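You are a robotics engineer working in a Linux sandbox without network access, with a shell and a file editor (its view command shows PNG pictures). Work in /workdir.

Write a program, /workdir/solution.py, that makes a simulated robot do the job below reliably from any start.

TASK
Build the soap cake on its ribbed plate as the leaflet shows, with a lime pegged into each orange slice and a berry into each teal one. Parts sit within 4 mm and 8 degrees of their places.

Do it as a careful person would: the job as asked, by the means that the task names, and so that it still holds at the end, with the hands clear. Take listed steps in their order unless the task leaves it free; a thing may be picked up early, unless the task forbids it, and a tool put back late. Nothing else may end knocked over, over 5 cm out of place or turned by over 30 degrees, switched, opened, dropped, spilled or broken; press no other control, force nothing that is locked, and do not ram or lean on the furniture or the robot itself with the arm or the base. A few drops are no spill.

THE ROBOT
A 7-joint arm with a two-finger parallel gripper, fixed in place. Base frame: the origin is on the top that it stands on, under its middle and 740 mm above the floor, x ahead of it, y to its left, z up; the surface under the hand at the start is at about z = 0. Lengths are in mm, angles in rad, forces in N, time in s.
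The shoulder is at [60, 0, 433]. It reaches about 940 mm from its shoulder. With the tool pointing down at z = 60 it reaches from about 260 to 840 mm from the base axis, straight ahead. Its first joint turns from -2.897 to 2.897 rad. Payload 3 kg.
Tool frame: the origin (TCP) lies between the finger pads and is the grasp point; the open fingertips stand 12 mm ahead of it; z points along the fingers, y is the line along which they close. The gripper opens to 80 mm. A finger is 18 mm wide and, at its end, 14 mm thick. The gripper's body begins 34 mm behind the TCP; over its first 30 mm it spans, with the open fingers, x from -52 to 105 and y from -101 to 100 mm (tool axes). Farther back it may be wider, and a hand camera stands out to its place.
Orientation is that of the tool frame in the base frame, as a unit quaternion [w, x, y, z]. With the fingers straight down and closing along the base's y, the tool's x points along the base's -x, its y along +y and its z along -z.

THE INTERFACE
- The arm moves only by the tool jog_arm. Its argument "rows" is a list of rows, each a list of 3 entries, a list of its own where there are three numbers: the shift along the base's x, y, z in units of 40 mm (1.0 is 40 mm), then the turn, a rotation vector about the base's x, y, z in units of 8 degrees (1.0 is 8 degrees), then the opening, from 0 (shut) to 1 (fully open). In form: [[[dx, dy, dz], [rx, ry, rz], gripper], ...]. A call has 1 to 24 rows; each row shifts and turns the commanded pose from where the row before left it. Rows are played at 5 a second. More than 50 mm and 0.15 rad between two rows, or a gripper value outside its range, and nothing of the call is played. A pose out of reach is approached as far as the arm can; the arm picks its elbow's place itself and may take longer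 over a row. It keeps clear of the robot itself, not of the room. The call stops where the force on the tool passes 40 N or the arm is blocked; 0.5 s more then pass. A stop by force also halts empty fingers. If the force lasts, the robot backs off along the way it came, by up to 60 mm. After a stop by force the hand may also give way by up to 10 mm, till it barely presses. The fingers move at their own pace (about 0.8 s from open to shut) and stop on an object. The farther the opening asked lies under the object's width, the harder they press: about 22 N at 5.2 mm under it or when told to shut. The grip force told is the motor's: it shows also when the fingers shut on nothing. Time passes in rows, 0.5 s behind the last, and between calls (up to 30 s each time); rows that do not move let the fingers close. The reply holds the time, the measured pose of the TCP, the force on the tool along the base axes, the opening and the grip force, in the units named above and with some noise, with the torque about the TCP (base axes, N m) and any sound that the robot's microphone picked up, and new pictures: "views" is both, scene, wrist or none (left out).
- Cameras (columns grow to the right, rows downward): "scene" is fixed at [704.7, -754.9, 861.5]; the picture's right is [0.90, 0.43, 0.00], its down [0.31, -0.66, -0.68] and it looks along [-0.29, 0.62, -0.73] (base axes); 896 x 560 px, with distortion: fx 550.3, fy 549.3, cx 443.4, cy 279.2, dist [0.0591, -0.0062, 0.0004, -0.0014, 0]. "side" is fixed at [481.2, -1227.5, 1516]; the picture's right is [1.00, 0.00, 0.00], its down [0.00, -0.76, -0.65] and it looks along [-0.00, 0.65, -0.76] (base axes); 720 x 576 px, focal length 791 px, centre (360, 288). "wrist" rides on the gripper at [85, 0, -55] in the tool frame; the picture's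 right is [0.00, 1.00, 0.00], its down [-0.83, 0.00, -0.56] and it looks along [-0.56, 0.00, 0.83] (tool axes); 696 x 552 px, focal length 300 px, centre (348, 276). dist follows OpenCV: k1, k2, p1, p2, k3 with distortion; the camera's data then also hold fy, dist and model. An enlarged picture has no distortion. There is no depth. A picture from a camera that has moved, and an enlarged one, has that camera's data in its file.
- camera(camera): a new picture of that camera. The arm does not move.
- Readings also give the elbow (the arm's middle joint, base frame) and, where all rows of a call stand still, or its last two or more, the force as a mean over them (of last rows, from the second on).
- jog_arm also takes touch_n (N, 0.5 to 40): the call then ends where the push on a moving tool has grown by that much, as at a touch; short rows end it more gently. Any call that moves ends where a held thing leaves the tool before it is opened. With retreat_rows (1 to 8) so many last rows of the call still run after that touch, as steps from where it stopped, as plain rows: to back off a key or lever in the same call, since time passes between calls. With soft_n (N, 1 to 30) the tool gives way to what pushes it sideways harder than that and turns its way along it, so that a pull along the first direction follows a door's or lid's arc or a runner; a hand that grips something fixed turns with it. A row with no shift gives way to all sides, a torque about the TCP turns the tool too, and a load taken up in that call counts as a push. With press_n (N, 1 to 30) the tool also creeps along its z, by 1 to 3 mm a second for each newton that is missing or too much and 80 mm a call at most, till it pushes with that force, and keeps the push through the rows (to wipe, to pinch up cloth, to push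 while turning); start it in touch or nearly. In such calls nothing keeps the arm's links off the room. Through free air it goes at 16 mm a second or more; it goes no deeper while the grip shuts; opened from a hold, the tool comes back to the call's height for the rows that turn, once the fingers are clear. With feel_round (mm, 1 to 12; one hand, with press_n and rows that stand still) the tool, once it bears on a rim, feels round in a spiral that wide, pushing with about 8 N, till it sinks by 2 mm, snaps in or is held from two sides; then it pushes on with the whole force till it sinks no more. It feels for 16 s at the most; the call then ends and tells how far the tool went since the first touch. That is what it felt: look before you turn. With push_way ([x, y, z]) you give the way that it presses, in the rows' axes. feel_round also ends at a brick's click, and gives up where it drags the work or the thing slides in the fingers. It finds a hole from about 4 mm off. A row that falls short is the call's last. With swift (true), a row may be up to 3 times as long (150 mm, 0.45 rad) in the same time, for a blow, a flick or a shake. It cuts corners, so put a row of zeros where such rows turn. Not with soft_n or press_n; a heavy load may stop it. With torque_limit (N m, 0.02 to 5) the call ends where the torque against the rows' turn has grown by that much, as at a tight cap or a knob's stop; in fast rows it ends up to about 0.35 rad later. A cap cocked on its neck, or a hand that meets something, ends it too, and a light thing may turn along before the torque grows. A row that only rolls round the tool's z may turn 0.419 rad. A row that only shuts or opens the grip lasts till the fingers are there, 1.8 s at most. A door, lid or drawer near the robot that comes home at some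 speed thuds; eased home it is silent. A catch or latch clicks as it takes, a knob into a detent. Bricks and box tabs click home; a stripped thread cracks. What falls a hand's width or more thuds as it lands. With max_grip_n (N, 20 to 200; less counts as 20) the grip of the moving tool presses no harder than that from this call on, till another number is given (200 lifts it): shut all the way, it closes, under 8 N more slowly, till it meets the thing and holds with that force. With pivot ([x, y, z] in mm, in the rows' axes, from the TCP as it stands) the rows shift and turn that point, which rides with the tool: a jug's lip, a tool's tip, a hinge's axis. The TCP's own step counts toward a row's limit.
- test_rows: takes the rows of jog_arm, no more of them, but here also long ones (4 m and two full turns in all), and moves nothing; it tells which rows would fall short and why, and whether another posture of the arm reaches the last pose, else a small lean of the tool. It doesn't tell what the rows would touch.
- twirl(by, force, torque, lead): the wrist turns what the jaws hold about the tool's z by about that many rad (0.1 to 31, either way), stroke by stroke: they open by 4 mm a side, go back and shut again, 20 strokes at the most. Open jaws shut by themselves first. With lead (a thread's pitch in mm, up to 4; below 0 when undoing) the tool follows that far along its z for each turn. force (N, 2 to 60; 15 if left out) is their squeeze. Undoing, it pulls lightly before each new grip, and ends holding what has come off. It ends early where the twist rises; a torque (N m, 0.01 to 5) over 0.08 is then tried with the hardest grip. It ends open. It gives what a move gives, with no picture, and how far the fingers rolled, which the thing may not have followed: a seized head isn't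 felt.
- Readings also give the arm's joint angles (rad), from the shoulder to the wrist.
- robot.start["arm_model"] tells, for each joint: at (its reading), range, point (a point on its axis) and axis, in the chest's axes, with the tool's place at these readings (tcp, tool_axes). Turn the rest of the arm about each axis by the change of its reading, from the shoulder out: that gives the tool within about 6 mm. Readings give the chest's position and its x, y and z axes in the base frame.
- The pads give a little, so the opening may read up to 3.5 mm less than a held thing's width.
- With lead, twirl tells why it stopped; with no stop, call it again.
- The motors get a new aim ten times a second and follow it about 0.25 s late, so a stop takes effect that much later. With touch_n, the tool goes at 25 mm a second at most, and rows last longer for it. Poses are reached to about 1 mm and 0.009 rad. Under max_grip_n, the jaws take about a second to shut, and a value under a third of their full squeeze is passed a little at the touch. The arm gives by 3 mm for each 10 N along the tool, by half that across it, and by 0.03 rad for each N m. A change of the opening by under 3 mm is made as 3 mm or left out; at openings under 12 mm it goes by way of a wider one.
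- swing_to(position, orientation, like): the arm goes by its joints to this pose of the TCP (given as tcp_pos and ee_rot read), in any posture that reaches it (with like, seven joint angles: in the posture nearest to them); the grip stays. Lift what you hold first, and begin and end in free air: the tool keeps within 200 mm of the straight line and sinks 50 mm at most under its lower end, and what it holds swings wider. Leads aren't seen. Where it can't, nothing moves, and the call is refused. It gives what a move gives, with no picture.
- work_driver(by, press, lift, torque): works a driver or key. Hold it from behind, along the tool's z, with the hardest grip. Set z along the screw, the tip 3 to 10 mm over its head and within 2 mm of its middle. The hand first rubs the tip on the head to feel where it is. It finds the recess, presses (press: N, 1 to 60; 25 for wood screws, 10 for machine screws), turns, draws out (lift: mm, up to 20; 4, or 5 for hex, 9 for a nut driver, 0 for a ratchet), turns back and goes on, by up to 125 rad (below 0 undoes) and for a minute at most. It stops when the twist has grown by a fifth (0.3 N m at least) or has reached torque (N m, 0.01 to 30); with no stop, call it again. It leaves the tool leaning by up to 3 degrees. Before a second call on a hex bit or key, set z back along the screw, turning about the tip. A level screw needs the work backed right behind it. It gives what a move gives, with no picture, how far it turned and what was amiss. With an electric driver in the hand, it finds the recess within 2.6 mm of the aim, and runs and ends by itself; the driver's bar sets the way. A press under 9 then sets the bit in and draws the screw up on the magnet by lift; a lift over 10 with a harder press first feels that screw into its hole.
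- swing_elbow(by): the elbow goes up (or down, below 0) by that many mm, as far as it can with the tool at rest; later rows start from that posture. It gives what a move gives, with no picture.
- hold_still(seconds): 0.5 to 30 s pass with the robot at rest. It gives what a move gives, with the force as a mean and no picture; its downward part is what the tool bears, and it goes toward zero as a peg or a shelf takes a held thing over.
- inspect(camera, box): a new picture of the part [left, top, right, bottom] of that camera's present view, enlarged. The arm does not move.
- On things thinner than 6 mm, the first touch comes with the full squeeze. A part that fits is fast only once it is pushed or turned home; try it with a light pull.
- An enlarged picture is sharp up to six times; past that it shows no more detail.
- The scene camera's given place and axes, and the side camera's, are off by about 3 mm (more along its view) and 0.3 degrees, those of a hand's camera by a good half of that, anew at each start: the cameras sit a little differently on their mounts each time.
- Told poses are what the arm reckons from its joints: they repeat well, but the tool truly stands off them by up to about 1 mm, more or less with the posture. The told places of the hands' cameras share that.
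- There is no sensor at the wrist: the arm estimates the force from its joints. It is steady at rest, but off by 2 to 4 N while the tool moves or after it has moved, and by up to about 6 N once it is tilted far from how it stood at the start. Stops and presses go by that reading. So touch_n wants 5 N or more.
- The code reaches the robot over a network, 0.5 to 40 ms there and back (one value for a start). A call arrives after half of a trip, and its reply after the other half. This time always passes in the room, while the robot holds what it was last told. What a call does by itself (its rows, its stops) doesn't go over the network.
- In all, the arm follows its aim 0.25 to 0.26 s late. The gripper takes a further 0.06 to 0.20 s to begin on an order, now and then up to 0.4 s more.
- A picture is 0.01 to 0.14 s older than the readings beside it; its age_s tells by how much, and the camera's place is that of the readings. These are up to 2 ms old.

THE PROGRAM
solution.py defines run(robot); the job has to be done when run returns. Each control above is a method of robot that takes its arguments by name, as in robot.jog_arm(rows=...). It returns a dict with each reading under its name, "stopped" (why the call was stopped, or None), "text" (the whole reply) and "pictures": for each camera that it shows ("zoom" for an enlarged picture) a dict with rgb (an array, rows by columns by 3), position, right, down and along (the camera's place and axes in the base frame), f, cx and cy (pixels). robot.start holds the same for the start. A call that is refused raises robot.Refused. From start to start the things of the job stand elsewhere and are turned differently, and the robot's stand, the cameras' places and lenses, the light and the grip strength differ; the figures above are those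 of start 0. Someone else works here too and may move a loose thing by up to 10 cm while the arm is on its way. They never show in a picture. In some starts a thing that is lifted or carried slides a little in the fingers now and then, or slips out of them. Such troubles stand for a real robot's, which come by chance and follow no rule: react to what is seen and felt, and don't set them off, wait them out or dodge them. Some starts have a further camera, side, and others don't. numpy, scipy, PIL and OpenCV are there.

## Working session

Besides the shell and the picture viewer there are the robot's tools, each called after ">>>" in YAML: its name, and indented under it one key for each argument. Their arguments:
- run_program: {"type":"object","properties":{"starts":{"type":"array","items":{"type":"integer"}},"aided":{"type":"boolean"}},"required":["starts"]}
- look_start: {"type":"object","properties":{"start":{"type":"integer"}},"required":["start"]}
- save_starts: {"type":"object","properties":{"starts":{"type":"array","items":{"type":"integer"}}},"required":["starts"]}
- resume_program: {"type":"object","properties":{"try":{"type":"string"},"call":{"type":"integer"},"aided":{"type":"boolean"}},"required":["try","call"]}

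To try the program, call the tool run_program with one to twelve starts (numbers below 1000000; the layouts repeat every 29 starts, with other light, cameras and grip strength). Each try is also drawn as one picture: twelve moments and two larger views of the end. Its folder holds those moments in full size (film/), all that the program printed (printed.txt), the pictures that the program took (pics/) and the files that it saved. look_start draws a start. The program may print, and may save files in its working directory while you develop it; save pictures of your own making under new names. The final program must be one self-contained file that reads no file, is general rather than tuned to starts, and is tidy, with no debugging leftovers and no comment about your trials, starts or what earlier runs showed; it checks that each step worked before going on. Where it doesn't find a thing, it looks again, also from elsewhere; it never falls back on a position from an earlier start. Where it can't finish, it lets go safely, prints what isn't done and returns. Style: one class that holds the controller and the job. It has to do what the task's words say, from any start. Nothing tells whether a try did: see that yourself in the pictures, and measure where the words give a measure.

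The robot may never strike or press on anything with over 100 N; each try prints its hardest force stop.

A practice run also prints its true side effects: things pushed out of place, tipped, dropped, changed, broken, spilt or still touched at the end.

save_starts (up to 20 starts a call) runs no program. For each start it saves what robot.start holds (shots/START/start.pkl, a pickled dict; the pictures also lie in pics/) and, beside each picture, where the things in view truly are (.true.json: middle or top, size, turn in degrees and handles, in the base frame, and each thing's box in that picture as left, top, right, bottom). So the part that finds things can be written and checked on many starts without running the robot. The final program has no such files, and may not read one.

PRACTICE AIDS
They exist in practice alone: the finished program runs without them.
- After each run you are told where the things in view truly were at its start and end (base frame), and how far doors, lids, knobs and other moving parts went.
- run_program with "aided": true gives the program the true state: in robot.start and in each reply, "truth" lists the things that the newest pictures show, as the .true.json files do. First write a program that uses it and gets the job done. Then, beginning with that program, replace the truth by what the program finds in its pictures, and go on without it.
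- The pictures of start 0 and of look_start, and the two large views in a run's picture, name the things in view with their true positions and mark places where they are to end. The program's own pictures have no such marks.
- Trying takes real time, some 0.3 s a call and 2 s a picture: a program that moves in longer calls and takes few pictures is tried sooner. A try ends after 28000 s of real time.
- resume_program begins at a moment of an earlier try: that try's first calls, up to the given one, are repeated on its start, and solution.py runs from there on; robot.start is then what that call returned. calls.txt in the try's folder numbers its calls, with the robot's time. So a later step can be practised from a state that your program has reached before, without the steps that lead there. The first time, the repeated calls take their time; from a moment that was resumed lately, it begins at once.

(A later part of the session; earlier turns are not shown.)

```bash
cd /workdir; cat src/1_base.py src/3_plan.py src/4_grasp.py
```

```text
"""Builds the soap cake: slices round the plate, the core in the middle, limes, berries and cream pegged on top.

The hand camera finds every part by fitting its known shape to coloured outlines. Grasps and moves are
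planned against a height map of the table. Lengths are in mm, angles in rad, poses are 4 x 4 matrices.
"""
from contextlib import suppress
from itertools import chain
from types import SimpleNamespace as Record

import cv2
import numpy as np
from scipy.optimize import least_squares
from scipy.spatial import ConvexHull
from scipy.spatial.transform import Rotation

X, Y, Z = np.eye(3)
DEG = np.pi / 180


# ---------------------------------------------------------------- geometry

def shift(vector):
    """Pose (or stack of poses) that only moves."""
    vector = np.asarray(vector, float)
    result = np.tile(np.eye(4), vector.shape[:-1] + (1, 1))
    result[..., :3, 3] = vector
    return result


def turn(axis, angle=1.0):
    """Pose (or stack of poses) that only turns."""
    vector = np.asarray(angle, float)[..., None] * axis
    result = np.tile(np.eye(4), vector.shape[:-1] + (1, 1))
    result[..., :3, :3] = Rotation.from_rotvec(vector.reshape(-1, 3)).as_matrix().reshape(vector.shape + (3,))
    return result


def frame(x, y, z, origin):
    result = shift(origin)
    u, _, v = np.linalg.svd(np.array([x, y, z], float).T)
    result[:3, :3] = u @ v
    return result


def carry(pose, points):
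    """Points given in a pose's axes, in the axes that the pose is given in."""
    points = np.asarray(points, float)
    if points.ndim == 1:
        return pose[..., :3, :3] @ points + pose[..., :3, 3]
    return points @ np.swapaxes(pose[..., :3, :3], -1, -2) + pose[..., None, :3, 3]


def turn_between(start, end):
    return Rotation.from_matrix(end[:3, :3] @ start[:3, :3].T).as_rotvec()


def tilt(pose):
    return np.arccos(np.clip(pose[..., 2, 2], -1, 1))


def length(vector):
    return np.linalg.norm(vector, axis=-1)


def unit(vector):
    return vector / (length(vector)[..., None] + 1e-12)


def steps(count):
    return np.arange(count) * 2 * np.pi / count


def ring(radius, z, count):
    return np.c_[radius * np.cos(steps(count)), radius * np.sin(steps(count)), np.full(count, z)]


def lathe(profile, count=24):
    return np.concatenate([ring(radius, z, count) for radius, z in profile])


def lattice(*axes):
    return np.stack(np.meshgrid(*axes, indexing="ij"), -1).reshape(-1, len(axes)).astype(float)


def skin(box, spacing):
    """Points on the faces of a box, given as its ranges along x, y and z."""
    points = lattice(*[np.linspace(low, high, int(np.ceil((high - low) / spacing)) + 1) for low, high in box])
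    return points[(np.isclose(points, points.min(0)) | np.isclose(points, points.max(0))).any(1)]


# ---------------------------------------------------------------- the things

MAT_SIZE, MAT_TOP = (836, 330), 9.0
BOARD_SIZE, BOARD_TOP = (210, 162), 25.0
PLATE_FLOOR, RIB_TOP = 25.0, 27.7
SLICE_HEIGHT, SLICE_RADIUS, SLICE_HOLE = 40.0, 56.0, 2.6
CORE_HEIGHT, CORE_RADIUS = 57.7, 27.15
PEG_LENGTH, HOLE_RADIUS = 12.0, 3.7
RECIPE = ("orange", "teal", "core", "lime", "berry", "cream")
SLICES, TOPPINGS, ROUND = ("orange", "teal"), ("lime", "berry", "cream"), ("core", "berry", "cream")


def slice_shape():
    angles = np.linspace(-1, 1, 9) * np.arcsin(29.5 / 80.5)
    rim = np.r_[[[-26.4, -10.05], [-26.4, 10.05]], np.c_[80.5 * np.cos(angles) - 54.25, 80.5 * np.sin(angles)]]
    return [np.concatenate([np.c_[rim, np.full(len(rim), z)] for z in (0.2, SLICE_HEIGHT - 0.2)])]


def lime_shape():
    a = np.linspace(0, np.pi, 21)
    faces = [np.c_[side * (0.1 + 6.35 * np.sin(a) ** 1.16), 23.05 * np.cos(a), 12.6 + height * np.sin(a)]
             for side, height in ((-1, 19.05), (0, 19.65), (1, 19.05))]
    return [np.concatenate(faces), lathe([(7.2, 12.4), (7.2, 14.3)], 16), peg_shape(2.75)]


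def peg_shape(radius):
    return lathe([(radius - 0.8, 0.1), (radius, 1.3), (radius, 13)], 12)


# A shape is a list of convex pieces. Its origin is under its middle; a slice's x points to its wide end.
SHAPES = {
    "orange": slice_shape(),
    "teal": slice_shape(),
    "core": [lathe([(CORE_RADIUS, 0.2), (CORE_RADIUS, CORE_HEIGHT - 0.2)], 48)],
    "lime": lime_shape(),
    "berry": [lathe([(4.7, 11.6), (7.4, 13.1), (9.6, 15.6), (9.9, 19.6), (9.9, 24.1), (9.2, 28.1), (5.5, 33.1)]),
              peg_shape(2.5)],
    "cream": [lathe([(13.3, 12), (15.3, 14), (16.5, 17), (16.4, 21), (12.7, 29), (0.5, 43)]), peg_shape(2.7)],
    "plate": [lathe([(93.8, 27.1), (93.8, 29.3)], 64)],
}
CORNERS = {kind: np.concatenate(pieces) for kind, pieces in SHAPES.items()}
MIDDLE = {kind: (points.min(0) + points.max(0)) / 2 for kind, points in CORNERS.items()}
REACH = {kind: length(CORNERS[kind] - MIDDLE[kind]).max() for kind in SHAPES}
HOLES = {"orange": (SLICE_HOLE, 0, SLICE_HEIGHT), "teal": (SLICE_HOLE, 0, SLICE_HEIGHT), "core": (0, 0, CORE_HEIGHT)}
# The ways in which a kind can rest on a flat top, upright first.
SLICE_RESTS = [np.eye(4), turn(Y, 90 * DEG), turn(Y, -90 * DEG), turn(X, 90 * DEG) @ turn(Z, 22.5 * DEG)]
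RESTS = {
    "orange": SLICE_RESTS,
    "teal": SLICE_RESTS,
    "core": [np.eye(4), turn(Y, 90 * DEG)],
    "lime": [np.eye(4), turn(Y, 94 * DEG) @ turn(Z, 4 * DEG), turn(Y, 125 * DEG), turn(Y, np.pi)],
    "berry": [np.eye(4), turn(Y, 65 * DEG), turn(Y, 90 * DEG), turn(Y, np.pi)],
    "cream": [np.eye(4), turn(Y, 48 * DEG), turn(Y, 128 * DEG)],
}
# Hue from and to (degrees), saturation from and to, least brightness; after white balance.
COLOURS = {
    "orange": (24, 42, 0.57, 1.1, 0.12),
    "teal": (158, 186, 0.36, 1.1, 0.07),
    "core": (325, 372, 0.17, 0.46, 0.2),
    "lime": (88, 148, 0.27, 1.1, 0.1),
    "berry": (335, 370, 0.47, 1.1, 0.08),
    "cream": (15, 75, 0.08, 0.34, 0.15),
    "wood": (24, 44, 0.24, 0.57, 0.2),
    "plate": (0, 360, -1, 0.15, 0.5),
}


def middle(kind, pose):
    return carry(pose, MIDDLE[kind])


def turned_in_place(kind, pose, vector):
    return shift(middle(kind, pose)) @ turn(vector) @ shift(-middle(kind, pose)) @ pose


def besides(things, others):
    return [thing for thing in things if all(thing is not other for other in others)]


def distance_between(kind, one, other):
    """The farthest that any point of a part moves from one pose to the other."""
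    return length(carry(one, CORNERS[kind]) - carry(other, CORNERS[kind])).max()


# ---------------------------------------------------------------- the robot

SHOULDER = np.array([60.0, 0, 433])
# The joints' ranges, cut down so that the arm does not lean far back, fold right up or flip its wrist.
LIMITS = np.array([[-2.862, 2.862], [-0.95, 1.727], [-2.862, 2.862], [0.105, 3.0],
                   [-2.25, 2.25], [-0.575, 3.124], [-3.647, 2.076]])
# The robot stands on a slab that overhangs its foot. Its column is given by heights and the radii kept free there.
STAND = np.array([(-197, 148), (-128, 215), (65, 98)])
COLUMN = ((65, 98, 170, 260), (55, 92, 82, 93))
BODY_GAP, FINGER_BODY_GAP = 5, 11
PAD_MIDDLE, PAD_REACH = 3.5 * Z, (6.7, 9.8)
# Boxes in the tool frame; a finger's y counts from its pad's face.
FINGER_BOXES = (((-9, 9), (0, 14), (-5, 12)), ((-10, 10), (3, 20), (-13, -5)), ((-10.5, 10.5), (7, 26), (-34, -13)))
BODY_BOXES = (((-19, 19), (-102, 102), (-50, -34)), ((-27, 27), (-102, 102), (-105, -50)),
              ((-52, -20), (-16, 16), (-82, -45)), ((-42, 42), (-88, 105), (-160, -105)))
# The camera and its stalk: middle, pitch and half sizes.
CAMERA_BOXES = (((92.3, 0, -65.8), -34 * DEG, (13, 13, 12)), ((57, 0, -84), -20 * DEG, (29, 6, 6)))
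WRIST_BALLS = (((0, 0, 0), 62), ((0, 75, 0), 55), ((0, -75, 0), 55),
               ((-88, 0, -42), 56), ((-88, 0, 0), 58), ((-88, 0, 50), 50))
FINGER_SKIN = np.concatenate([skin(box, 4.5) for box in FINGER_BOXES])
BODY_SKIN = np.concatenate([skin(box, 14) for box in BODY_BOXES]
                           + [carry(shift(centre) @ turn(Y, pitch), skin(np.outer(half, (-1, 1)), 13))
                              for centre, pitch, half in CAMERA_BOXES])
BOWL = lathe([(np.cos(a), -np.sin(a)) for a in np.arange(0, 91, 15) * DEG], 20)


def finger_points(opening, stride=1):
    one = FINGER_SKIN[::stride] + Y * np.asarray(opening)[..., None, None] / 2
    return np.concatenate([one, one * [1, -1, 1]], -2)


def upright_axes(tool):
    """Axes with z up and y along the line on which the fingers close."""
    return frame(np.cross(tool[:3, 1], Z), tool[:3, 1], Z, (0, 0, 0))


def hand_points(width, load):
    """The hand and the points of its load, in the tool frame."""
    return np.concatenate([BODY_SKIN, finger_points(width, 3), np.reshape(load, (-1, 3))])


def arm_frames(joints):
    """The frames of the elbow, the wrist and the tool at these joint angles."""
    q = np.moveaxis(np.asarray(joints, float), -1, 0)
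    elbow = shift(SHOULDER) @ turn(Z, q[0]) @ turn(Y, q[1]) @ turn(Z, q[2]) @ shift([82.5, 0, 316]) @ turn(Y, q[3])
    wrist = elbow @ shift([-82.5, 0, 384]) @ turn(Z, q[4]) @ turn(Y, q[5])
    return elbow, wrist, wrist @ shift([-88, 0, 207]) @ turn(Z, q[6])


def arm_points(joints):
    """The undersides of balls that wrap the forearm and the wrist."""
    elbow, wrist, _ = arm_frames(joints)
    balls = [(carry(wrist, centre), radius) for centre, radius in WRIST_BALLS]
    balls += [(carry(elbow, (-82.5, 0, z)), 85) for z in (60, 170, 280)]
    return np.concatenate([centre[..., None, :] + radius * BOWL for centre, radius in balls], -2)


def body_room(points):
    """How far, up to 40 mm, the nearest of the points (the last axis but one) lies from the robot's own body."""
    room, near = np.full(points.shape[:-1], 40.0), points[..., 0] < STAND[0, 1] + 45
    points = points[near]
    column = np.hypot(length(points[:, :2] - SHOULDER[:2]), np.maximum(points[:, 2] - SHOULDER[2], 0))
    room[near] = np.minimum(column - np.interp(points[:, 2], *COLUMN), length(points - np.clip(points, *STAND.T)))
    return np.minimum(room.min(-1), 40)


def hand_body_room(tools, opening, stride=1):
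    """How much farther the hand stays from the robot's own body than it has to."""
    return np.minimum(body_room(carry(tools, finger_points(opening, stride))) - FINGER_BODY_GAP,
                      body_room(carry(tools, BODY_SKIN[::2 * stride - 1])) - BODY_GAP)


def postures(tool):
    """Joint angles that reach a tool pose, for many settings of the last joint."""
    q7 = np.linspace(LIMITS[6, 0], LIMITS[6, 1], 300)
    wrist = tool @ turn(Z, -q7) @ shift([88, 0, -207])
    span = np.einsum("nji,nj->ni", wrist[:, :3, :3], wrist[:, :3, 3] - SHOULDER)
    upper, lower = np.hypot(82.5, 316), np.hypot(82.5, 384)
    bend = ((span ** 2).sum(1) - upper ** 2 - lower ** 2) / (2 * upper * lower)
    q4 = np.arccos(np.clip(bend, -1, 1)) + np.arctan2(82.5, 316) + np.arctan2(82.5, 384)
    across, along = 82.5 * np.cos(q4) - 316 * np.sin(q4) - 82.5, 82.5 * np.sin(q4) + 316 * np.cos(q4) + 384
    sine = -span[:, 1] / across
    valid = (np.abs(bend) < 0.9995) & (np.abs(sine) < 1)
    if not valid.any():
        return np.empty((0, 7))
    q5 = np.arcsin(sine[valid])
    q5, twice = np.r_[q5, np.copysign(np.pi, q5) - q5], np.tile(np.flatnonzero(valid), 2)
    q7, wrist, span, q4, across, along = (a[twice] for a in (q7, wrist, span, q4, across, along))
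    q6 = np.arctan2(across * np.cos(q5), along) - np.arctan2(span[:, 0], span[:, 2])
    q6 = (q6 + 1.8) % (2 * np.pi) - 1.8
    top = wrist @ turn(Y, -q6) @ turn(Z, -q5) @ turn(Y, -q4)
    found = np.concatenate([np.c_[np.arctan2(side * top[:, 1, 2], side * top[:, 0, 2]), side * tilt(top),
                                  np.arctan2(side * top[:, 2, 1], -side * top[:, 2, 0]), q4, q5, q6, q7]
                            for side in (1, -1)])
    return found[((found > LIMITS[:, 0] + 0.04) & (found < LIMITS[:, 1] - 0.04)).all(1)]


def awkwardness(joints):
    """Low for postures with the elbow up, the wrist straight and every joint away from its limits."""
    room = np.minimum(joints - LIMITS[:, 0], LIMITS[:, 1] - joints)
    return (0.5 * joints[..., 2] ** 2 + 0.15 * joints[..., 4] ** 2 + 20 * (np.maximum(0, 0.3 - room) ** 2).sum(-1)
            + 8 * np.maximum(0, 0.9 - joints[..., 3]) ** 2 + 4 * np.maximum(0, np.abs(joints[..., 4]) - 1.35))


def blank_ground(centre, level):
    """A flat height map, a cell to the mm."""
    return Record(origin=np.round(centre[:2]) - 750, height=np.full((1500, 1500), level, np.float32), grown={})


def with_parts(ground, parts):
    """A copy of a height map with these parts on it."""
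    ground = Record(origin=ground.origin, height=ground.height.copy(), grown={})
    for part in parts:
        for piece in SHAPES[part.kind]:
            paint(ground, carry(part.pose, piece))
    return ground


def slab(size, top):
    return lattice((-size[0] / 2, size[0] / 2), (-size[1] / 2, size[1] / 2), (0, top))


def leaflet_pieces(views):
    """The leaflet's plane (positive in front), and pieces that wrap it and bar the wall behind it."""
    points = find_leaflet(views)
    if len(points) < 25:
        raise RuntimeError("the leaflet is not to be seen")
    centre = points.mean(0)
    normal = np.linalg.svd(points - centre, full_matrices=False)[2][2]
    normal = normal * np.sign(normal[2])
    across, front = unit(np.cross(Z, normal)), unit(normal * [1, 1, 0])
    slope = normal[2] / (normal @ front)
    foot = frame(front, across, Z, centre * [1, 1, 0] + front * slope * centre[2])
    low, high = np.percentile((points - centre) @ across, (0.5, 99.5))
    offsets, contrast = np.arange(high - LEAFLET_HALF + 15, low + LEAFLET_HALF - 15), 0
    for view in views:
        for side in (1, -1):
            edge = lattice([0], offsets + side * LEAFLET_HALF, np.arange(20, 220, 5))
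            edge[:, 0] = -slope * edge[:, 2]
            inner, outer = (project(view, carry(foot, edge + Y * side * step))[0] for step in (-4, 4))
            pixels = np.array([inner, outer])
            shown = (in_picture(view, pixels) * sample(uncovered(view), pixels)).min(0)
            contrast -= (np.clip(np.diff(sample(brightness(view), pixels), axis=0)[0], -0.2, 0.2) * shown)
    foot = foot @ shift(Y * offsets[contrast.reshape(len(offsets), -1).sum(1).argmax()] if len(offsets) else 0 * Y)
    back = -slope * LEAFLET_TOP
    sheet = [[x, y, z] for x, z in ((3, 0), (back + 3, LEAFLET_TOP), (back - 30, LEAFLET_TOP), (back - 30, 0))
             for y in (-LEAFLET_HALF - 6, LEAFLET_HALF + 6)]
    wall = lattice((back - 260, back - 48), (-900, 900), (0, 900))
    return np.r_[normal, -normal @ centre], [carry(foot, sheet), carry(foot, wall)]


def in_sight(ground, place, eye):
    """Whether nothing but the thing at a place stands between it and an eye."""
    ray = place + np.arange(45, 250, 3)[:, None] * unit(eye - place)
    return min(headroom(ground, ray, 1), body_room(ray)) > 8


def worth_a_view(spot, eye, ground):
    way = unit(eye - spot.place)
    return (length(eye - spot.place) < 480 and way[2] > 0.5 and len(spot.views) < 4 and in_sight(ground, spot.place, eye)
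< truncated lines 335-439 >
...0, 32.5, 3), (8, 31, 4), (-8, 31, 4),
             (15, 26, 6), (-15, 26, 6), (17, 24.5, 9), (-17, 24.5, 9))
    lines = [pinch((0, y, z), X, 12.9 - abs(y) / 18, cost) for y, z, cost in faces]
    for skew, z in lattice(np.array([12, -12, 20, -20]) * DEG, (29.5, 32)):
        lines.append(pinch((0, 0, z), carry(turn(Z, skew), X), 12.9 + 18 * abs(np.sin(skew)), 12 * abs(skew) + z - 28))
    for skew, z in ((0, 15), (0, 17.5), (6 * DEG, 17), (-6 * DEG, 17)):
        lines.append((np.array([(0, -22.7, z), (0, 22.7, z)]), carry(turn(Z, skew), Y), z - 9))
    for axis in unit(lattice((0, 0.07, -0.07), [1], (0, 0.2, -0.2, 0.4, -0.4))):
        lines.append((np.array([farthest(body, -axis), farthest(body, axis)]), axis, 1 + 6 * abs(axis[1] * axis[2])))
    for axis in unit(lattice((0, 0.1, -0.1), (0, 0.27, -0.27, 0.58, -0.58, 1, -1), [1])):
        lines.append((np.array([farthest(peg, -axis), farthest(body, axis)]), axis, 1 + 3 * axis[1] ** 2))
    return lines


def slice_pinches():
    """Top to bottom, across the wide end, from the narrow end or a flank to the far side, or corner to corner."""
    lines = [pinch((4, 0, 20), Z, 39.6, 0.3)]
    for z, extra in ((24.5, 0), (31, 0.2), (34.5, 0.5), (12, 0.6)):
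        lines += [pinch((0, 0, z), X, 52.7, extra), pinch((20.7, 0, z), Y, 59, 1 + extra)]
        lines += [pinch((10.3, 4.3 * side, z), (0.382, 0.924 * side, 0), 54.5, 0.6 + extra) for side in (1, -1)]
    for side, z, angle in lattice((1, -1), (28, 36.5), (37, 40, 43.5)):
        corners = np.array([(-26.4, -10.05 * side, z), (20.7, 29.5 * side, z)])
        lines.append((corners, carry(turn(Z, side * angle * DEG), X), 6))
    return lines


def pinches(kind):
    if kind == "lime":
        return lime_pinches()
    if kind in SLICES:
        return slice_pinches()
    heights, width = {"core": ((51.7, 29), 54.3), "berry": ((22.5,), 19.8), "cream": ((19,), 32)}[kind]
    lines = [pinch((0, 0, z), axis, width, 0) for z in heights for axis in ring(1, 0, 20)[:10]]
    if kind == "berry":
        lines += [pinch((0, 0, 22.5), axis, 21, 2.5) for rise in (0.35, 0.7) for axis in ring(1, rise, 16)]
        lines.append(pinch((0, 0, 16.5), Z, 33, 1.5))
    return lines


def grasp_table(kind, lines):
    """Grasps along lines, from every side and with various spots of the pads: the part's poses in the tool frame,
    the widths and the costs."""
    rim = lattice(np.linspace(-1, 1, 5), [0], [1]) * ((6.4, 0, 9.4) if kind == "lime" else (5, 0, 9))
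    spots = np.r_[lattice((-5, 0, 5), [0], (0, 3.5, 6, 8)), lattice((-2.5, 2.5), [0], [8]), rim]
    turns = turn(Y, steps(144 if kind == "lime" else 96 if kind in SLICES else 48))[:, None] @ shift(-spots)
    holds, widths, costs = [], [], []
    for ends, axis, cost in lines:
        ahead = unit(np.cross(np.cross(axis, X if abs(axis[2]) > 0.7 else -Z), axis))
        tools = frame(np.cross(axis, ahead), axis, ahead, ends.mean(0)) @ turns
        options = np.linalg.inv([tools, tools @ turn(Z, np.pi)]).reshape(-1, 4, 4)
        on_pads = (np.abs(carry(options, ends)[..., ::2]) < PAD_REACH).all((1, 2))
        options = options[on_pads & (carry(options, CORNERS[kind])[..., 2].min(1) > -28)]
        holds.append(options)
        widths.append(np.full(len(options), (ends[1] - ends[0]) @ axis))
        costs.append(cost + (length(carry(options, ends.mean(0)) - PAD_MIDDLE) / 7) ** 2)
    return np.concatenate(holds), np.concatenate(widths), np.concatenate(costs)


GRASPS = {kind: grasp_table(kind, pinches(kind)) for kind in RECIPE}


def squared(kind, hold, width):
    """The hold and the width once the fingers have closed: they turn a lime's faces square to the pads."""
    if kind != "lime" or abs(hold[1, 0]) < 0.8:
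        return hold, width
    return turned_in_place(kind, hold, np.cross(hold[:3, 0], Y) / hold[1, 0]), min(width, 12.9)


def hand_room(ground, tools, opening, margin, stride=1):
    """How far the hand could sink before it came too near to the height map or to the robot's own body."""
    fingers, body = carry(tools, finger_points(opening, stride)), carry(tools, BODY_SKIN[::2 * stride - 1])
    room = np.minimum(headroom(ground, fingers, margin), headroom(ground, body, margin + 5) - 1) - FINGER_GAP
    return np.minimum(room, hand_body_room(tools, opening, stride))


def lean_cost(tools):
    """Grows as the hand leans, most where one finger or the camera gets low."""
    lean, slant, camera_dip = np.pi - tilt(tools), np.abs(tools[..., 2, 1]), np.maximum(-tools[..., 2, 0], 0)
    cost = (lean / (45 * DEG)) ** 2 + (slant / 0.3) ** 2 + 0.6 * camera_dip
    return np.where((lean < 82 * DEG) & (slant < 0.43), cost, np.inf)


def drop_cost(height):
    """Grows with the height over its goal at which a part is let go."""
    height = np.maximum(height, 0)
    return 0.1 * height + (height / 6) ** 2


def rough_costs(maps, tools, widths, drop):
    """Quick costs of hand poses, infinite for those that are plainly blocked or out of reach."""
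    span = carry(tools, -207 * Z) - SHOULDER
    axial = (span * tools[:, :3, 2]).sum(1)
    stretch = np.hypot(axial, np.sqrt(length(span) ** 2 - axial ** 2) - 88)
    facing = (unit(span * [1, 1, 0]) * tools[:, :3, 0]).sum(1)
    costs = lean_cost(tools) + (np.maximum(stretch - 675, 0) / 22) ** 2 + 0.05 * (1 + facing)
    costs[stretch > 716] = np.inf
    misgivings = sum(np.maximum(4 - length(carry(tools, 40 * np.eye(3)) - carry(failed, 40 * np.eye(3))).max(1) / 5, 0)
                     for failed in maps.failed)
    costs += np.where(misgivings < 7, misgivings, np.inf)
    hopeful = np.flatnonzero(np.isfinite(costs))
    for first in range(0, len(hopeful), 2000):
        batch = hopeful[first:first + 2000]
        room = hand_room(maps.low, tools[batch], np.broadcast_to(widths, costs.shape)[batch] + 6, 1, 7)
        costs[batch[room < -drop]] = np.inf
    return costs


def on_way(way, heights):
    """The shifts at given heights on a way, which is given by its shifts from the lowest up."""
    return np.stack([np.interp(heights, way[:, 2], way[:, axis]) for axis in (0, 1)] + [heights], -1)


def ways_out(maps, tool, opening, load, up, slants):
    """Clear ways from a pose to a hover over it, plumb or slanting away from the robot."""
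    points = hand_points(opening, load)
    lift = max(HOVER, TRAVEL_GAP - headroom(maps.high, carry(tool, points), TRAVEL_MARGIN))
    aside, heights = unit(np.cross(tool[:3, 1], Z)), lift * np.linspace(0.1, 1, 20) ** 2
    aside *= np.sign(aside @ (tool[:3, 3] - SHOULDER))
    for low, high in slants:
        way = np.cumsum([0 * up, LAST_STRETCH * (up + low * aside), (lift - LAST_STRETCH) * (up + high * aside)], 0)
        tools = shift(on_way(way, heights)) @ tool
        path = carry(tools, points)
        if hand_body_room(tools, opening).min() < 0 or body_room(path[5:]).min() < BODY_GAP:
            continue
        if not way[:, :2].any() or (all(headroom(maps.low, path, 2) > np.minimum(heights - 2, FINGER_GAP))
                                    and headroom(maps.high, path[-1], TRAVEL_MARGIN) > 4):
            yield way


def approach(maps, tool, width, load, drop=0, free=False):
    """How the hand comes down to a pose, or to within a drop of it: plumb or, if free to, aslant. None if it cannot."""
    # Fingers that close along a slope need a wider opening to pass a part on a plumb way.
    plumb_gap = 5 + 2 * (12 - load[:, 2].min()) * abs(tool[2, 1] / tool[2, 2])
    options = []
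    for cost, margin, gap in ((0, 7, 26), (0.15, 6, 14), (0.5, 4, 10), (1.0, 2, 8), (2.0, 1, 6)):
        opening = min(width + gap, 80)
        raised = max(-hand_room(maps.low, tool, np.array([width, opening]), margin).min(), 0)
        if raised <= drop and (free or opening - width >= plumb_gap):
            options.append((cost + drop_cost(raised), opening, raised))
    if not options:
        return None
    cost, opening, raised = min(options)
    tool = shift(Z * raised) @ tool
    joints = best_posture(maps.low, tool, maps.near)
    if joints is None:
        return None
    up = Z if opening - width >= plumb_gap else (Z - tool[2, 1] * tool[:3, 1]) / (1 - tool[2, 1] ** 2)
    for way in ways_out(maps, tool, opening, load, up, SLANTS if free else SLANTS[:1]):
        hover = best_posture(maps.high, shift(way[-1]) @ tool, joints, 3.0)
        change = np.inf if hover is None else np.abs(hover - joints).max()
        if change < 1.3:
            cost += 0.5 * awkwardness(joints) + length(way[-1, :2]) / way[-1, 2] + 8 * max(change - 0.6, 0)
            return Record(tool=tool, opening=opening, raised=raised, way=way, hover=hover, cost=cost)
    return None


def make_goals(poses, drop, give=0.0, floor=-np.inf):
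    """Poses for a part, the height and the lean at which it may be let go, and the level of a top under the fingers."""
    return Record(poses=poses, drop=drop, give=give, floor=floor)


def tippings(goals):
    """The angles by which a part may be off its goal about the pinch line when it is let go, and their costs."""
    shares = np.linspace(-1, 1, 7) if goals.give else np.zeros(1)
    return shares * goals.give, 2 * shares ** 2


def delivery_costs(holds, goals):
    """The least that it can cost to let go of a part at the goals, for each of many holds."""
    least, grasps = np.full(len(holds), np.inf), np.linalg.inv(holds)
    for angle, extra in zip(*tippings(goals)):
        tools = goals.poses[0] @ turn(holds[:, 1, :3] * angle) @ grasps
        raised = goals.floor + FINGER_GAP - tools[:, 2, 3] + np.abs(tools[:, 2, :3]) @ (9, 0, 12)
        least = np.where(raised <= goals.drop, np.minimum(least, lean_cost(tools) + drop_cost(raised) + extra), least)
    return least


def delivery_options(maps, kind, hold, width, goals):
    """The most promising poses in which a held part could be let go, each with a quick cost."""
    angles, extras = tippings(goals)
    poses = goals.poses @ turn(hold[1, :3], angles)[:, None]
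    lowest = (poses[..., 2, :3] @ CORNERS[kind].T).min(-1)
    poses = (shift((lowest[len(angles) // 2] - lowest)[..., None] * Z) @ poses).reshape(-1, 4, 4)
    costs = rough_costs(maps, poses @ np.linalg.inv(hold), width, goals.drop) + np.repeat(extras, len(goals.poses))
    return [(poses[index], costs[index]) for index in np.argsort(costs)[:24] if np.isfinite(costs[index])]


def best_delivery(maps, kind, hold, width, goals, options=None):
    """The cheapest approach that brings a held part to one of the goals, or None."""
    best = None
    for pose, cost in options or delivery_options(maps, kind, hold, width, goals):
        if best and cost > best.cost - 0.1:
            break
        option = approach(maps, pose @ np.linalg.inv(hold), width, carry(hold, CORNERS[kind]), goals.drop)
        if option and (best is None or option.cost + cost < best.cost):
            best = Record(**{**vars(option), "cost": option.cost + cost}, goal=pose)
    return best


def best_pick(maps, kind, pose, goals):
    """The cheapest approach to a part with a grasp that can also bring it to one of the goals, or None."""
    if not len(goals.poses):
        return None
    holds, widths, costs = GRASPS[kind]
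    usable = np.isfinite(lean_cost(pose[:3, :3] @ np.swapaxes(holds[:, :3, :3], 1, 2)))
    holds, widths, costs = holds[usable], widths[usable], costs[usable]
    later = delivery_costs(holds, goals)
    holds, widths, costs, later = (values[np.isfinite(later)] for values in (holds, widths, costs, later))
    tools = pose @ np.linalg.inv(holds)
    costs = costs + rough_costs(maps, tools, widths, 0)
    best, patience = None, 400
    for index in np.argsort(costs + later)[:np.isfinite(costs).sum()]:
        if patience < 0 or best and costs[index] + later[index] > best.cost - 0.3:
            break
        roomy = hand_room(maps.low, tools[index], widths[index] + 6, 1) >= 0
        options = roomy and delivery_options(maps, kind, holds[index], widths[index], goals)
        pick = options and approach(maps, tools[index], widths[index], carry(holds[index], CORNERS[kind]), free=True)
        delivery = pick and best_delivery(maps, kind, holds[index], widths[index], goals, options)
        patience -= (1 if options else 0.1) * (10 if best else 1)
        if delivery and (best is None or costs[index] + pick.cost + delivery.cost < best.cost):
            best = Record(**{**vars(pick), "cost": costs[index] + pick.cost + delivery.cost},
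                          hold=holds[index], width=widths[index], goals=goals, delivery=delivery)
    return best


def free_spots(maps):
    """A few places on the mat, within easy reach, away from the cake and with the most room round them."""
    level = maps.low.height[::5, ::5]
    places = maps.low.origin + 5 * np.moveaxis(np.indices(level.shape), 0, -1)
    flat, room = (5 * cv2.distanceTransform(mask.astype(np.uint8), cv2.DIST_L2, 5)
                  for mask in (level == MAT_TOP, level <= MAT_TOP))
    score = np.minimum(room, 130) - 0.5 * np.maximum(np.abs(length(places - SHOULDER[:2]) - 470) - 100, 0)
    score[(flat < 42) | (length(places - maps.plate[:2, 3]) < CAKE_SHADOW + 15)] = -np.inf
    spots = []
    while len(spots) < 3 and np.isfinite(score.max()):
        spots.append(np.r_[places.reshape(-1, 2)[score.argmax()], MAT_TOP])
        score[length(places - spots[-1][:2]) < 70] = -np.inf
    return np.array(spots).reshape(-1, 3)


def resting_goals(kind, rest, spots, give=0.0):
    """Goals for a part that is to rest in a given way on one of the spots, with several headings."""
    lying = rest @ shift(-MIDDLE[kind])
    lying = shift(-Z * carry(lying, CORNERS[kind])[:, 2].min()) @ lying
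    poses = (shift(spots)[:, None] @ turn(Z, steps(8)) @ lying).reshape(-1, 4, 4)
    return make_goals(poses, TABLE_DROP, give)


def table_goals(maps, kind, most_tilt):
    """Goals for laying a part on the mat, the most upright first; a lying one may be let go at a lean."""
    spots = free_spots(maps)
    for rest in RESTS[kind]:
        for roll in steps(10 if kind in ROUND and tilt(rest) > 0 else 2 if kind == "lime" else 1):
            if tilt(rest) < most_tilt:
                yield resting_goals(kind, rest @ turn(Z, roll), spots, TABLE_GIVE * (abs(rest[0, 2]) > 0.5))


def variants(kind, pose):
    """The poses in which a part looks the same as in the given one."""
    return pose @ turn(Z, steps(36 if kind in ROUND else 2 if kind == "lime" else 1))


def sits_in(part, slot):
    return (part.kind == slot.kind and length(middle(part.kind, part.pose) - middle(slot.kind, slot.pose)) < 3
            and tilt(part.pose) < 6 * DEG and (slot.base is not None or part.pose[2, 3] < slot.pose[2, 3] + 1.3)
            and (variants(slot.kind, slot.pose)[:, :3, 0] @ part.pose[:3, 0]).max() > np.cos(6 * DEG))


def is_vacant(ground, slot):
    body = SHAPES[slot.kind][0]
    inner = np.concatenate([body * [share, share, 1] for share in (0.1, 0.35, 0.6, 0.8)])
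    return headroom(ground, carry(slot.pose, inner), 0) > -6
```

```bash
cd /workdir; python tmp/lg.py 029 147 -a 880 945 | cut -c1-220 | head -80; ls runs/029_start147 | head -30; ls runs/029_start147/pics | wc -l
```

```text
 883 rec berry [ 324.9 -307.5 25.2] t0 h-3 sup 0.97 n3 #139
 883 PICK lime [160.3 -78.2 25.5] t0 h-29 cost 13.0 w45/71 [167. -81. 31.] lean 43 cam 43 sl -0 way [ 80. -35.] -> [423. 128. 53.] t5 l38 4s #140 call 691
 894 fit reach_for lime #141 d [ 0.3 -0.3 0. ] r [ 0. -0. 0.] sup 1.05
 904 descend to 0.0 short 0.1 err [-0. -0.] 0.1deg F [ 1. -0.3 0.9]
 905 closed 0.0 13.9
 910 SEARCH [161. -78. 9.] {'lime': 1}
 938 REFUSED swing_to it found no way there; nothing moved [-2.4, 1.5, 1.87, 2.89, -0.87, 1.87, -2.18] [-2.4, 1.43, 1.56, 2.93, -1.17, 1.73, -2.21]
 943 ### Setback: the fingers missed a lime part.
 943 SEARCH [ 306. -151. 0.] {'lime': 1}
cake_used.py
calls.txt
dbg
film
film.png
log.txt
pics
printed.txt
solution.py
swings.txt
528
```

```bash
cd /workdir; cat src/6_job.py
```

```text
    # ------------------------------------------------------------ choosing the next move

    def part_in(self, slot):
        return next((part for part in self.parts if sits_in(part, slot)), None)

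    def empty_slots(self):
        return sorted((slot for slot in self.slots if not self.part_in(slot)), key=lambda slot: RECIPE.index(slot.kind))

    def loose_parts(self):
        return besides(self.parts, [self.part_in(slot) for slot in self.slots])

    def maps(self, without=()):
        return Record(low=self.ground(without), high=self.airspace(), near=self.joints, failed=self.failed,
                      plate=self.plate)

    def cake_goals(self, maps, kind, pose):
        """Goals on the cake for a part that is due, the best kind first."""
        empty = self.empty_slots()
        vacant = [slot for slot in empty if is_vacant(maps.low, slot)]
        slots = [slot for slot in vacant if slot.kind == kind == empty[0].kind]
        if not slots:
            return
        poses = np.concatenate([variants(kind, slot.pose) for slot in slots])
        if kind not in TOPPINGS:
            yield from (make_goals(poses, drop) for drop in (0, 8))
            return
        floor = poses[:, 2, 3].min() + PEG_LENGTH
        yield make_goals(poses, 5, 0, floor)
        if kind != "lime" or pose[2, 3] > floor - 20 and tilt(pose) < 30 * DEG:
            yield make_goals(poses, PEG_DROP, PEG_GIVE, floor)
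            return
        # A lime that can only be held by its tips goes crosswise into a hole and is set right with a second grasp.
        for slots in (slots, [slot for slot in vacant if slot.kind == "berry"]):
            poses = np.reshape([slot.pose @ turn(Z, steps(24)) for slot in slots], (-1, 4, 4))
            yield make_goals(poses, PEG_DROP, PEG_GIVE, floor)

    def plan_onto_cake(self, part, maps):
        picks = (best_pick(maps, part.kind, part.pose, goals) for goals in self.cake_goals(maps, part.kind, part.pose))
        return next(filter(None, picks), None)

    def plan_regrasp(self, part, maps):
        """A pick that lays a part on the mat so that the next grasp can finish it, or at least more upright."""
        kind, spots = part.kind, free_spots(maps)
        for rest in RESTS[kind]:
            goals = resting_goals(kind, rest, spots)
            if tilt(rest) < tilt(part.pose) + 15 * DEG and best_pick(maps, kind, part.pose, goals):
                sequels = [self.plan_onto_cake(Record(kind=kind, pose=pose), maps) for pose in goals.poses[:16]]
                costs = np.array([sequel.cost if sequel else np.inf for sequel in sequels])
                goals.poses = goals.poses[:16][costs < costs.min() + 1.5]
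                pick = best_pick(maps, kind, part.pose, goals)
                if pick:
                    return pick
        lower = table_goals(maps, kind, tilt(part.pose) - 20 * DEG)
        return next(filter(None, (best_pick(maps, kind, part.pose, goals) for goals in lower)), None)

    def plan_set_aside(self, part, maps):
        """A pick that moves a part, lying as it does, to a free spot."""
        spots = free_spots(maps)
        spots = spots[length(spots - part.pose[:3, 3]) > 60]
        goals = resting_goals(part.kind, shift(-part.pose[:3, 3]) @ part.pose, spots)
        return best_pick(maps, part.kind, part.pose, goals)

    def in_the_way(self, part, pegged_too=False):
        """The loose, later or, if asked, pegged parts that keep the hand from a part, or that part from its place."""
        settled = [other for other in besides(self.parts, self.loose_parts())
                   if RECIPE.index(other.kind) <= RECIPE.index("core" if pegged_too else part.kind)]
        maps = self.maps(besides(self.parts, settled))
        pick = not pegged_too and self.plan_onto_cake(part, maps) or self.plan_set_aside(part, maps)
        if not pick:
            return []
        load, void = carry(pick.hold, CORNERS[part.kind]), blank_ground(part.pose[:3, 3], -1000)
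        points = np.concatenate([carry(end.tool, hand_points(end.opening, np.r_[load, (load + load.mean(0)) / 2]))
                                 for end in (pick, pick.delivery)])
        return [other for other in besides(self.parts, settled + [part])
                if headroom(with_parts(void, [other]), points, 4) < FINGER_GAP]

    def attempts(self, due):
        """Planners with their parts: straight onto the cake, else for a regrasp, else to make room."""
        lying = [part for part in self.loose_parts() if part.kind in TOPPINGS and tilt(part.pose) > 60 * DEG]
        shaded = [part for part in lying if length((part.pose - self.plate)[:2, 3]) < CAKE_SHADOW]
        fallen = [part for part in shaded if part.pose[2, 3] > PLATE_FLOOR + SLICE_HEIGHT - 5]
        for part in shaded if len(self.empty_slots()) > 15 else besides(fallen, due):
            yield self.plan_set_aside, part
            yield from ((self.plan_set_aside, other) for other in self.in_the_way(part))
        for part in due:
            yield self.plan_onto_cake, part
            if not besides([part], lying):
                yield self.plan_regrasp, part
        yield from ((self.plan_regrasp, part) for part in besides(due, lying))
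        yield from ((self.plan_set_aside, other) for part in due for other in self.in_the_way(part))
        yield from ((self.plan_set_aside, part) for part in due)
        yield from ((self.plan_set_aside, other) for part in fallen for other in self.in_the_way(part, pegged_too=True))

    def next_pick(self):
        """The part to take next and how. Awkward parts go first, while there is a choice of places."""
        kind = self.empty_slots()[0].kind
        due = sorted((part for part in self.loose_parts() if part.kind == kind),
                     key=lambda part: (part.pose[2, 3] < 45, -round(tilt(part.pose), 1), -length(part.pose[:2, 3])))
        for planner, part in self.attempts(due):
            plan = planner(part, self.maps([part]))
            if plan:
                return part, plan
        self.failed, self.parts = [], besides(self.parts, due)
        self.study([Record(kind=kind, place=middle(kind, part.pose), views=[]) for part in due])
        raise RuntimeError(f"no grasp for any {kind} part")

    # ------------------------------------------------------------ picking and placing

    def fit_closely(self, kind, pose, information, slack):
        """Fits a part to one enlarged view. Returns its pose and the fit's support."""
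        view = self.zoom(middle(kind, pose), REACH[kind] + 18)
        return fit([view], kind, pose, information, slack) if view else (pose, 0.0)

    def check_reach(self, tool):
        if "would fall short" in self.robot.test_rows(rows=self.rows_to(tool, 40)[:24])["text"]:
            self.failed.append(tool)
            raise RuntimeError("the arm cannot go straight down here")

    def descend(self, tool, stages, way=np.zeros((1, 3))):
        """Goes down to a pose in stages of (height over it, mm a row). Returns how far over it the hand ends."""
        for height, step in stages:
            if not self.glide(shift(on_way(way, height)) @ tool, step, touch_n=TOUCH_FORCE):
                break
        return self.tool[2, 3] - tool[2, 3]

    def withdraw(self, *shifts):
        for pose in shift(shifts) @ self.tool:
            self.glide(pose, 12)

    def hover(self, plan):
        try:
            self.travel(plan.hover)
        except RuntimeError:
            if not self.load_lost():
                self.failed.append(plan.tool)
            raise

    def reach_for(self, part, plan):
        """Looks at a part from above and brings the open fingers down round it."""
        self.set_grip(plan.opening)
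        self.hover(plan)
        self.rest()
        pose, support = self.fit_closely(part.kind, part.pose, trust([5, 5, 0.3, 0.3, 0.3, 10]), 6.0)
        if support < 0.4:
            self.forget(part)
            self.search(part.pose[:3, 3])
            raise RuntimeError(f"a {part.kind} part is not where it was")
        moved, part.pose = length(middle(part.kind, pose) - middle(part.kind, part.pose)), pose
        tool = pose @ np.linalg.inv(plan.hold)
        if moved > 3 or length(turn_between(tool, plan.tool)) > 8 * DEG and part.kind not in ROUND:
            raise RuntimeError(f"a {part.kind} part has shifted")
        self.check_reach(tool)
        self.forget(part)
        if self.descend(tool, ((35, 5), (LAST_STRETCH, 3), (0, 1.5), (0, 1.5)), plan.way) > 2.5:
            self.give_up(part, plan)

    def give_up(self, part, plan):
        self.failed.append(plan.tool)
        self.set_grip(plan.opening)
        self.withdraw(*plan.way[1:])
        self.search(part.pose[:3, 3])
        raise RuntimeError(f"the fingers missed a {part.kind} part")

    def pick(self, part, plan):
        """Takes a part and lifts it."""
        self.reach_for(part, plan)
        self.set_grip(0)
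        hold = np.linalg.inv(self.tool) @ part.pose
        hold[1, 3] = plan.hold[1, 3]
        hold, width = squared(part.kind, hold, plan.width)
        if not width - 6 < self.reading["width"] < plan.width + 2.5:
            self.give_up(part, plan)
        self.load = Record(kind=part.kind, hold=hold, width=width, gauge=self.reading["width"], tries=0,
                           goals=[Record(**{**vars(plan.goals), "drop": plan.goals.drop + 1.5})])
        self.withdraw(*plan.way[1:])
        self.check_load()

    def check_load(self):
        """Measures how the load lies in the fingers, or searches for it if it has slipped out."""
        load = self.load
        self.rest()
        if abs(self.reading["width"] - load.gauge) > 1.5:
            self.rest(2.0)
        load.gauge = self.reading["width"]
        if load.gauge < EMPTY_WIDTH:
            self.load, place = None, self.tool[:3, 3]
            self.unsure |= length((self.tool - self.plate)[:2, 3]) < 180
            self.set_grip(80)
            self.search(place)
            raise RuntimeError(f"a {load.kind} part slipped out of the fingers")
        pose = self.tool @ load.hold
        view = self.zoom(middle(load.kind, pose), REACH[load.kind] + 18)
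        if view:
            load.hold = np.linalg.inv(view.tool) @ fit_in_hand(view, load.kind, view.tool @ load.hold)

    def deliver(self):
        """Carries the load to where it was picked for or, failing that, to a free spot, and lets go of it there."""
        load, maps = self.load, self.maps()
        load.tries += 1
        options = chain(load.goals if load.tries < 4 else [], table_goals(maps, load.kind, np.pi))
        plan = next(filter(None, (best_delivery(maps, load.kind, load.hold, load.width, goals) for goals in options)),
                    None)
        if plan is None:
            raise RuntimeError(f"no place to put a {load.kind} part")
        planned = load.hold
        try:
            self.hover(plan)
        finally:
            self.check_load()
        if distance_between(load.kind, planned, load.hold) > 4:
            raise RuntimeError(f"a {load.kind} part slid in the fingers")
        goal = plan.goal
        slot = min(self.slots, key=lambda slot: length((slot.pose - goal)[:3, 3]))
        slot = slot if length((slot.pose - goal)[:3, 3]) < 9 else None
        if slot and slot.base:
            view = self.zoom(carry(slot.pose, Z * PEG_LENGTH), 25)
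            self.measure_holes([slot], [view] if view else [], 0.3)
            goal[:3, 3] = slot.pose[:3, 3]
        self.lower(goal, plan.raised, maps.low, NUDGES[load.kind in TOPPINGS] if slot else [(0, 0)])
        self.set_grip(plan.opening)
        self.load = None
        self.withdraw(Z * HOVER)
        self.rest()
        if slot:
            self.confirm(load.kind, goal)
        else:
            self.study([Record(kind=load.kind, place=middle(load.kind, goal), views=[])])

    def lower(self, goal, raised, ground, nudges):
        """Sets the load gently into its seat; where it meets an edge, it is lifted and tried a little aside."""
        load = self.load
        entry = max(-headroom(ground, carry(goal, CORNERS[load.kind]), 4), raised)
        axes = goal if load.kind in SLICES else upright_axes(self.tool)
        self.check_reach(shift(Z * raised) @ goal @ np.linalg.inv(load.hold))
        for nudge in nudges:
            tool = shift(axes[:3, :2] @ nudge) @ goal @ np.linalg.inv(load.hold)
            stages = [(height, step) for height, step in ((entry + 9, 5), (entry + 3, 2))
                      if height < self.tool[2, 3] - tool[2, 3] + 1]
            short = self.descend(tool, stages + [(raised or -0.7, 1.5)])
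            seated = short < (max(9.5, raised + 1.1) if load.kind in TOPPINGS else raised + 1.6)
            seated |= nudge is nudges[-1] and short < 5
            if seated and abs(self.reading["width"] - load.gauge) < 1.5:
                return
            self.withdraw(Z * 4)
            self.check_load()
        self.failed.append(tool)
        self.unsure = True
        self.withdraw(Z * HOVER)
        raise RuntimeError(f"a {load.kind} part does not go into its place")

    # ------------------------------------------------------------ checking the work

    def confirm(self, kind, pose):
        """Looks whether the part that was let go is in its slot; if it is not, searches for it."""
        place = pose[:3, 3]
        if kind in HOLES:
            hole = carry(pose, HOLES[kind])
            seen = locate_hole([view for view in [self.zoom(hole, 30)] if view], hole, (3, 3, 0.1))
            pose = None if seen is None else shift(seen - hole) @ pose
        else:
            upright = shift(place) @ turn(Z, np.arctan2(pose[1, 0], pose[0, 0]))
            pose, support = self.fit_closely(kind, upright, trust([1, 1, 1, 2, 2, 10]), 4.0)
            pose = pose if support > 0.4 else None
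        if pose is None:
            self.unsure = True
            self.search(place)
            raise RuntimeError(f"a {kind} part is not in its place")
        self.parts.append(Record(kind=kind, pose=pose))
        self.unsure |= all(slot.kind != kind for slot in self.empty_slots())

    def measure_holes(self, slots, views, height_doubt):
        """Moves toppings' places, and the parts under them, to the holes that the views show.

        Returns the parts whose holes do not show. What all holes stand too high or too low by is the camera's error.
        """
        bases, unseen = [self.part_in(slot.base) for slot in slots], []
        for slot, base in zip(slots, bases):
            hole = carry(base.pose, HOLES[base.kind])
            seen = locate_hole(views, hole, (3, 3, height_doubt))
            if seen is None:
                unseen.append(base)
            else:
                base.pose, slot.pose[:3, 3] = shift(seen - hole) @ base.pose, seen - Z * PEG_LENGTH
        found = besides(bases, unseen)
        error = np.median([base.pose[2, 3] - PLATE_FLOOR for base in found] + [0])
        for base in found:
            base.pose = shift(-Z * error) @ base.pose
        return unseen

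    def inspect(self):
        """Looks the cake over from three sides, measuring the open holes and the toppings."""
        centre, count = carry(self.plate, Z * (PLATE_FLOOR + SLICE_HEIGHT)), len(self.parts)
        views = [view for view in (self.zoom(centre, 95) for _ in self.tour(centre, 3, 220, (58, 72), 1.0)) if view]
        if len(views) < 2:
            raise RuntimeError("the cake cannot be looked over")
        self.unsure = False
        for part in self.parts:
            if part.kind in TOPPINGS and length((part.pose - self.plate)[:2, 3]) < 80:
                part.pose, support = fit(views, part.kind, part.pose, trust([3, 3, 3, 4, 4, 10]), 4.0)
                if support < 0.35:
                    self.forget(part)
        ground = self.ground()
        vacant = [slot for slot in self.slots if slot.base and self.part_in(slot.base) and is_vacant(ground, slot)]
        self.parts = besides(self.parts, self.measure_holes(vacant, views, 1))
        if len(self.parts) < count:
            self.search(centre)

    # ------------------------------------------------------------ the job

    def step(self):
        """Does the one thing that the state of the work calls for. True once the cake is complete."""
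        if self.load:
            return self.deliver()
        if not self.slots:
            return self.survey()
        empty = self.empty_slots()
        due = empty[0].kind if empty else None
        lost = [kind for kind in RECIPE if self.missing(kind)]
        if self.unsure:
            return self.inspect()
        if lost and (self.searches == 0 or due in lost and all(part.kind != due for part in self.loose_parts())):
            places = carry(self.mat, [(0, 0, 0), (280, 0, 0), (-280, 0, 0), (0, 200, 0), (0, -200, 0)])
            self.search(places[self.searches % len(places)])
            if any(self.missing(kind) for kind in lost):
                raise RuntimeError(f"not found yet: {', '.join(filter(self.missing, RECIPE))}")
        elif empty:
            self.pick(*self.next_pick())
        return not empty

    def let_go(self):
        """Puts a load down where that is safe, else straight below, and lifts the hand clear."""
        for _ in range(2):
            if self.load:
                self.load.goals = []
                with suppress(RuntimeError):
                    self.deliver()
        if self.load:
            self.glide(shift(-Z * self.tool[2, 3]) @ self.tool, 1.5, touch_n=TOUCH_FORCE)
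            self.set_grip(self.reading["width"] + 12)
        self.withdraw(Z * HOVER)

    def build(self):
        """Works step by step until the cake is complete, or until many steps have brought it no further."""
        idle, fewest = 0, np.inf
        while idle < MOST_IDLE_STEPS:
            try:
                if self.step():
                    print("The cake is complete.")
                    return
            except (RuntimeError, ValueError, self.robot.Refused) as setback:
                print(f"Setback: {setback}.")
            idle += 1
            if self.slots and len(self.empty_slots()) < fewest:
                idle, fewest = 0, len(self.empty_slots())
        self.let_go()
        print("Not done:", ", ".join(slot.kind for slot in self.empty_slots()) or "the cake could not be checked")
```

```bash
cd /workdir; sed -n 690,712p runs/029_start147/calls.txt | cut -c1-200; ls runs/029_start147/pics | tail -n +1 | awk -F_ '{print $1}' | uniq | tr '\n' ' ' | cut -c1-2000; cat tmp/q22.py; cat tmp/dev_near.py
```

```text
690 883.3 s inspect
691 887.5 s jog_arm
692 890.3 s swing_to
693 893.0 s swing_to
694 894.0 s hold_still
695 894.0 s inspect
696 894.1 s test_rows
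697 898.2 s jog_arm
698 901.3 s jog_arm
699 902.9 s jog_arm
700 903.6 s jog_arm
701 905.3 s jog_arm
702 906.8 s jog_arm
703 907.6 s jog_arm
704 910.3 s jog_arm
705 912.6 s swing_to
706 914.7 s swing_to
707 916.7 s swing_to
708 917.8 s hold_still
709 917.8 s camera
710 919.7 s swing_to
711 921.4 s swing_to
712 922.4 s hold_still
000 005 006 011 012 016 017 024 025 029 035 039 044 045 046 047 048 049 053 054 055 056 057 058 059 064 065 066 067 068 069 074 075 076 077 078 079 080 081 082 085 086 088 089 090 091 092 093 094 097 098 099 1003 1006 100 1019 101 1020 1026 102 1030 1033 103 1046 1047 104 1055 1058 1059 1064 1069 1072 1075 1078 1081 1084 1087 108 1090 1093 1097 109 1102 110 1112 1113 1123 1135 1142 1147 114 1150 1153 1157 1158 115 1161 1164 1167 116 1170 1176 1180 1183 1193 119 1200 120 121 126 130 133 138 142 148 154 158 162 167 170 175 181 187 190 197 208 214 223 229 240 245 253 258 269 272 280 285 296 300 308 312 316 319 325 335 341 345 353 359 364 375 378 386 391 401 405 415 419 429 433 441 445 449 454 458 462 465 469 480 483 492 495 500 503 508 518 524 533 536 540 545 550 560 563 564 573 577 587 590 602 605 610 616 627 633 634 642 647 658 661 662 670 674 684 687 688 697 703 714 725 728 739 742 745 751 765 769 773 787 791 794 798 812 817 820 826 829 832 836 839 843 848 857 865 870 873 876 880 885 888 900 907 912 917 921 934 942 949 954 957 960 964 967 970 973 977 978 982 986 990 994 998 
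import sys; sys.path.insert(0,'/workdir/tmp')
from sim import *
s=int(sys.argv[1]); b=first_state(s)
lime=min(b.known('lime'),key=lambda p:p.pose[0,3]); b.parts=[lime]; maps=b.maps([lime])
holds,widths,costs=GRASPS['lime']; T=lime.pose@np.linalg.inv(holds); k=np.isfinite(lean_cost(T)); T,widths,costs,holds=T[k],widths[k],costs[k],holds[k]
R=[]
for i in range(0,len(T),1000):
    t,o=T[i:i+1000],widths[i:i+1000]+6
    f,bd=carry(t,finger_points(o)),carry(t,BODY_SKIN)
    R.append(np.c_[body_room(f)-FINGER_BODY_GAP,body_room(bd)-BODY_GAP,headroom(maps.low,f,1)-1,headroom(maps.low,bd,6)-2,headroom(maps.low,bd,2)-1])
R=np.concatenate(R)
for k in np.argsort(-R[:,:4].min(1))[:6]:
    a=approach(maps,T[k],widths[k],carry(holds[k],CORNERS['lime']),free=True)
    print(R[k],round(widths[k]),round(costs[k],1),T[k,:3,3],desc(T[k]),best_posture(maps.low,T[k],maps.near) is not None,a and (a.cost,a.way[-1]))
k=np.argsort(-R[:,:4].min(1))[2]; tool=T[k]; op=widths[k]+6; load=carry(holds[k],CORNERS['lime']); points=hand_points(op,load)
lift=max(HOVER,TRAVEL_GAP-headroom(maps.high,carry(tool,points),TRAVEL_MARGIN)); print('lift',lift)
aside=unit(np.cross(tool[:3,1],Z)); aside*=np.sign(aside@(tool[:3,3]-SHOULDER)); heights=lift*np.linspace(.1,1,20)**2
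for first in (0,1):
  for slant in SLANTS:
    way=np.array([0*Z,6*Z+6*first*slant*aside,lift*Z+(lift-6+6*first)*slant*aside]); tools=shift(on_way(way,heights))@tool; path=carry(tools,points)
    print(first,slant,hand_body_room(tools,op).min().round(1),body_room(path[5:]).min().round(1),(headroom(maps.low,path,2)-np.minimum(heights-2,1)).min().round(1),headroom(maps.high,path[-1],TRAVEL_MARGIN).round(1))
"""probe: survey, then only set aside the toppings near the stand"""
import sys; sys.path.insert(0,'/workdir/tmp')
import dev_run
def near(b,cake): return [p for p in b.parts if p.kind=='lime' and cake.middle(p.kind,p.pose)[0]<200 and -110<cake.middle(p.kind,p.pose)[1]<100]
def prepare(b,cake,log):
    def attempts(due):
        for p in near(b,cake):
            yield b.plan_set_aside,p
            yield from ((b.plan_set_aside,o) for o in b.in_the_way(p))
    b.attempts=attempts; b.cake=cake
    orig=cake.CakeBuilder.next_pick
    def next_pick(s):
        for planner,part in attempts([]):
            plan=planner(part,s.maps([part]))
            if plan: return part,plan
        due=near(s,cake); s.failed,s.parts=[],cake.besides(s.parts,due); s.study([cake.Record(kind='lime',place=cake.middle('lime',p.pose),views=[]) for p in due]); raise RuntimeError('no grasp')
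    cake.CakeBuilder.next_pick=next_pick
def run(robot):
    dev_run.run(robot,prepare=prepare,limit=1200,until=lambda s:s.slots and s.searches+(not s.missing('lime')) and not s.load and not near(s,s.cake))
```

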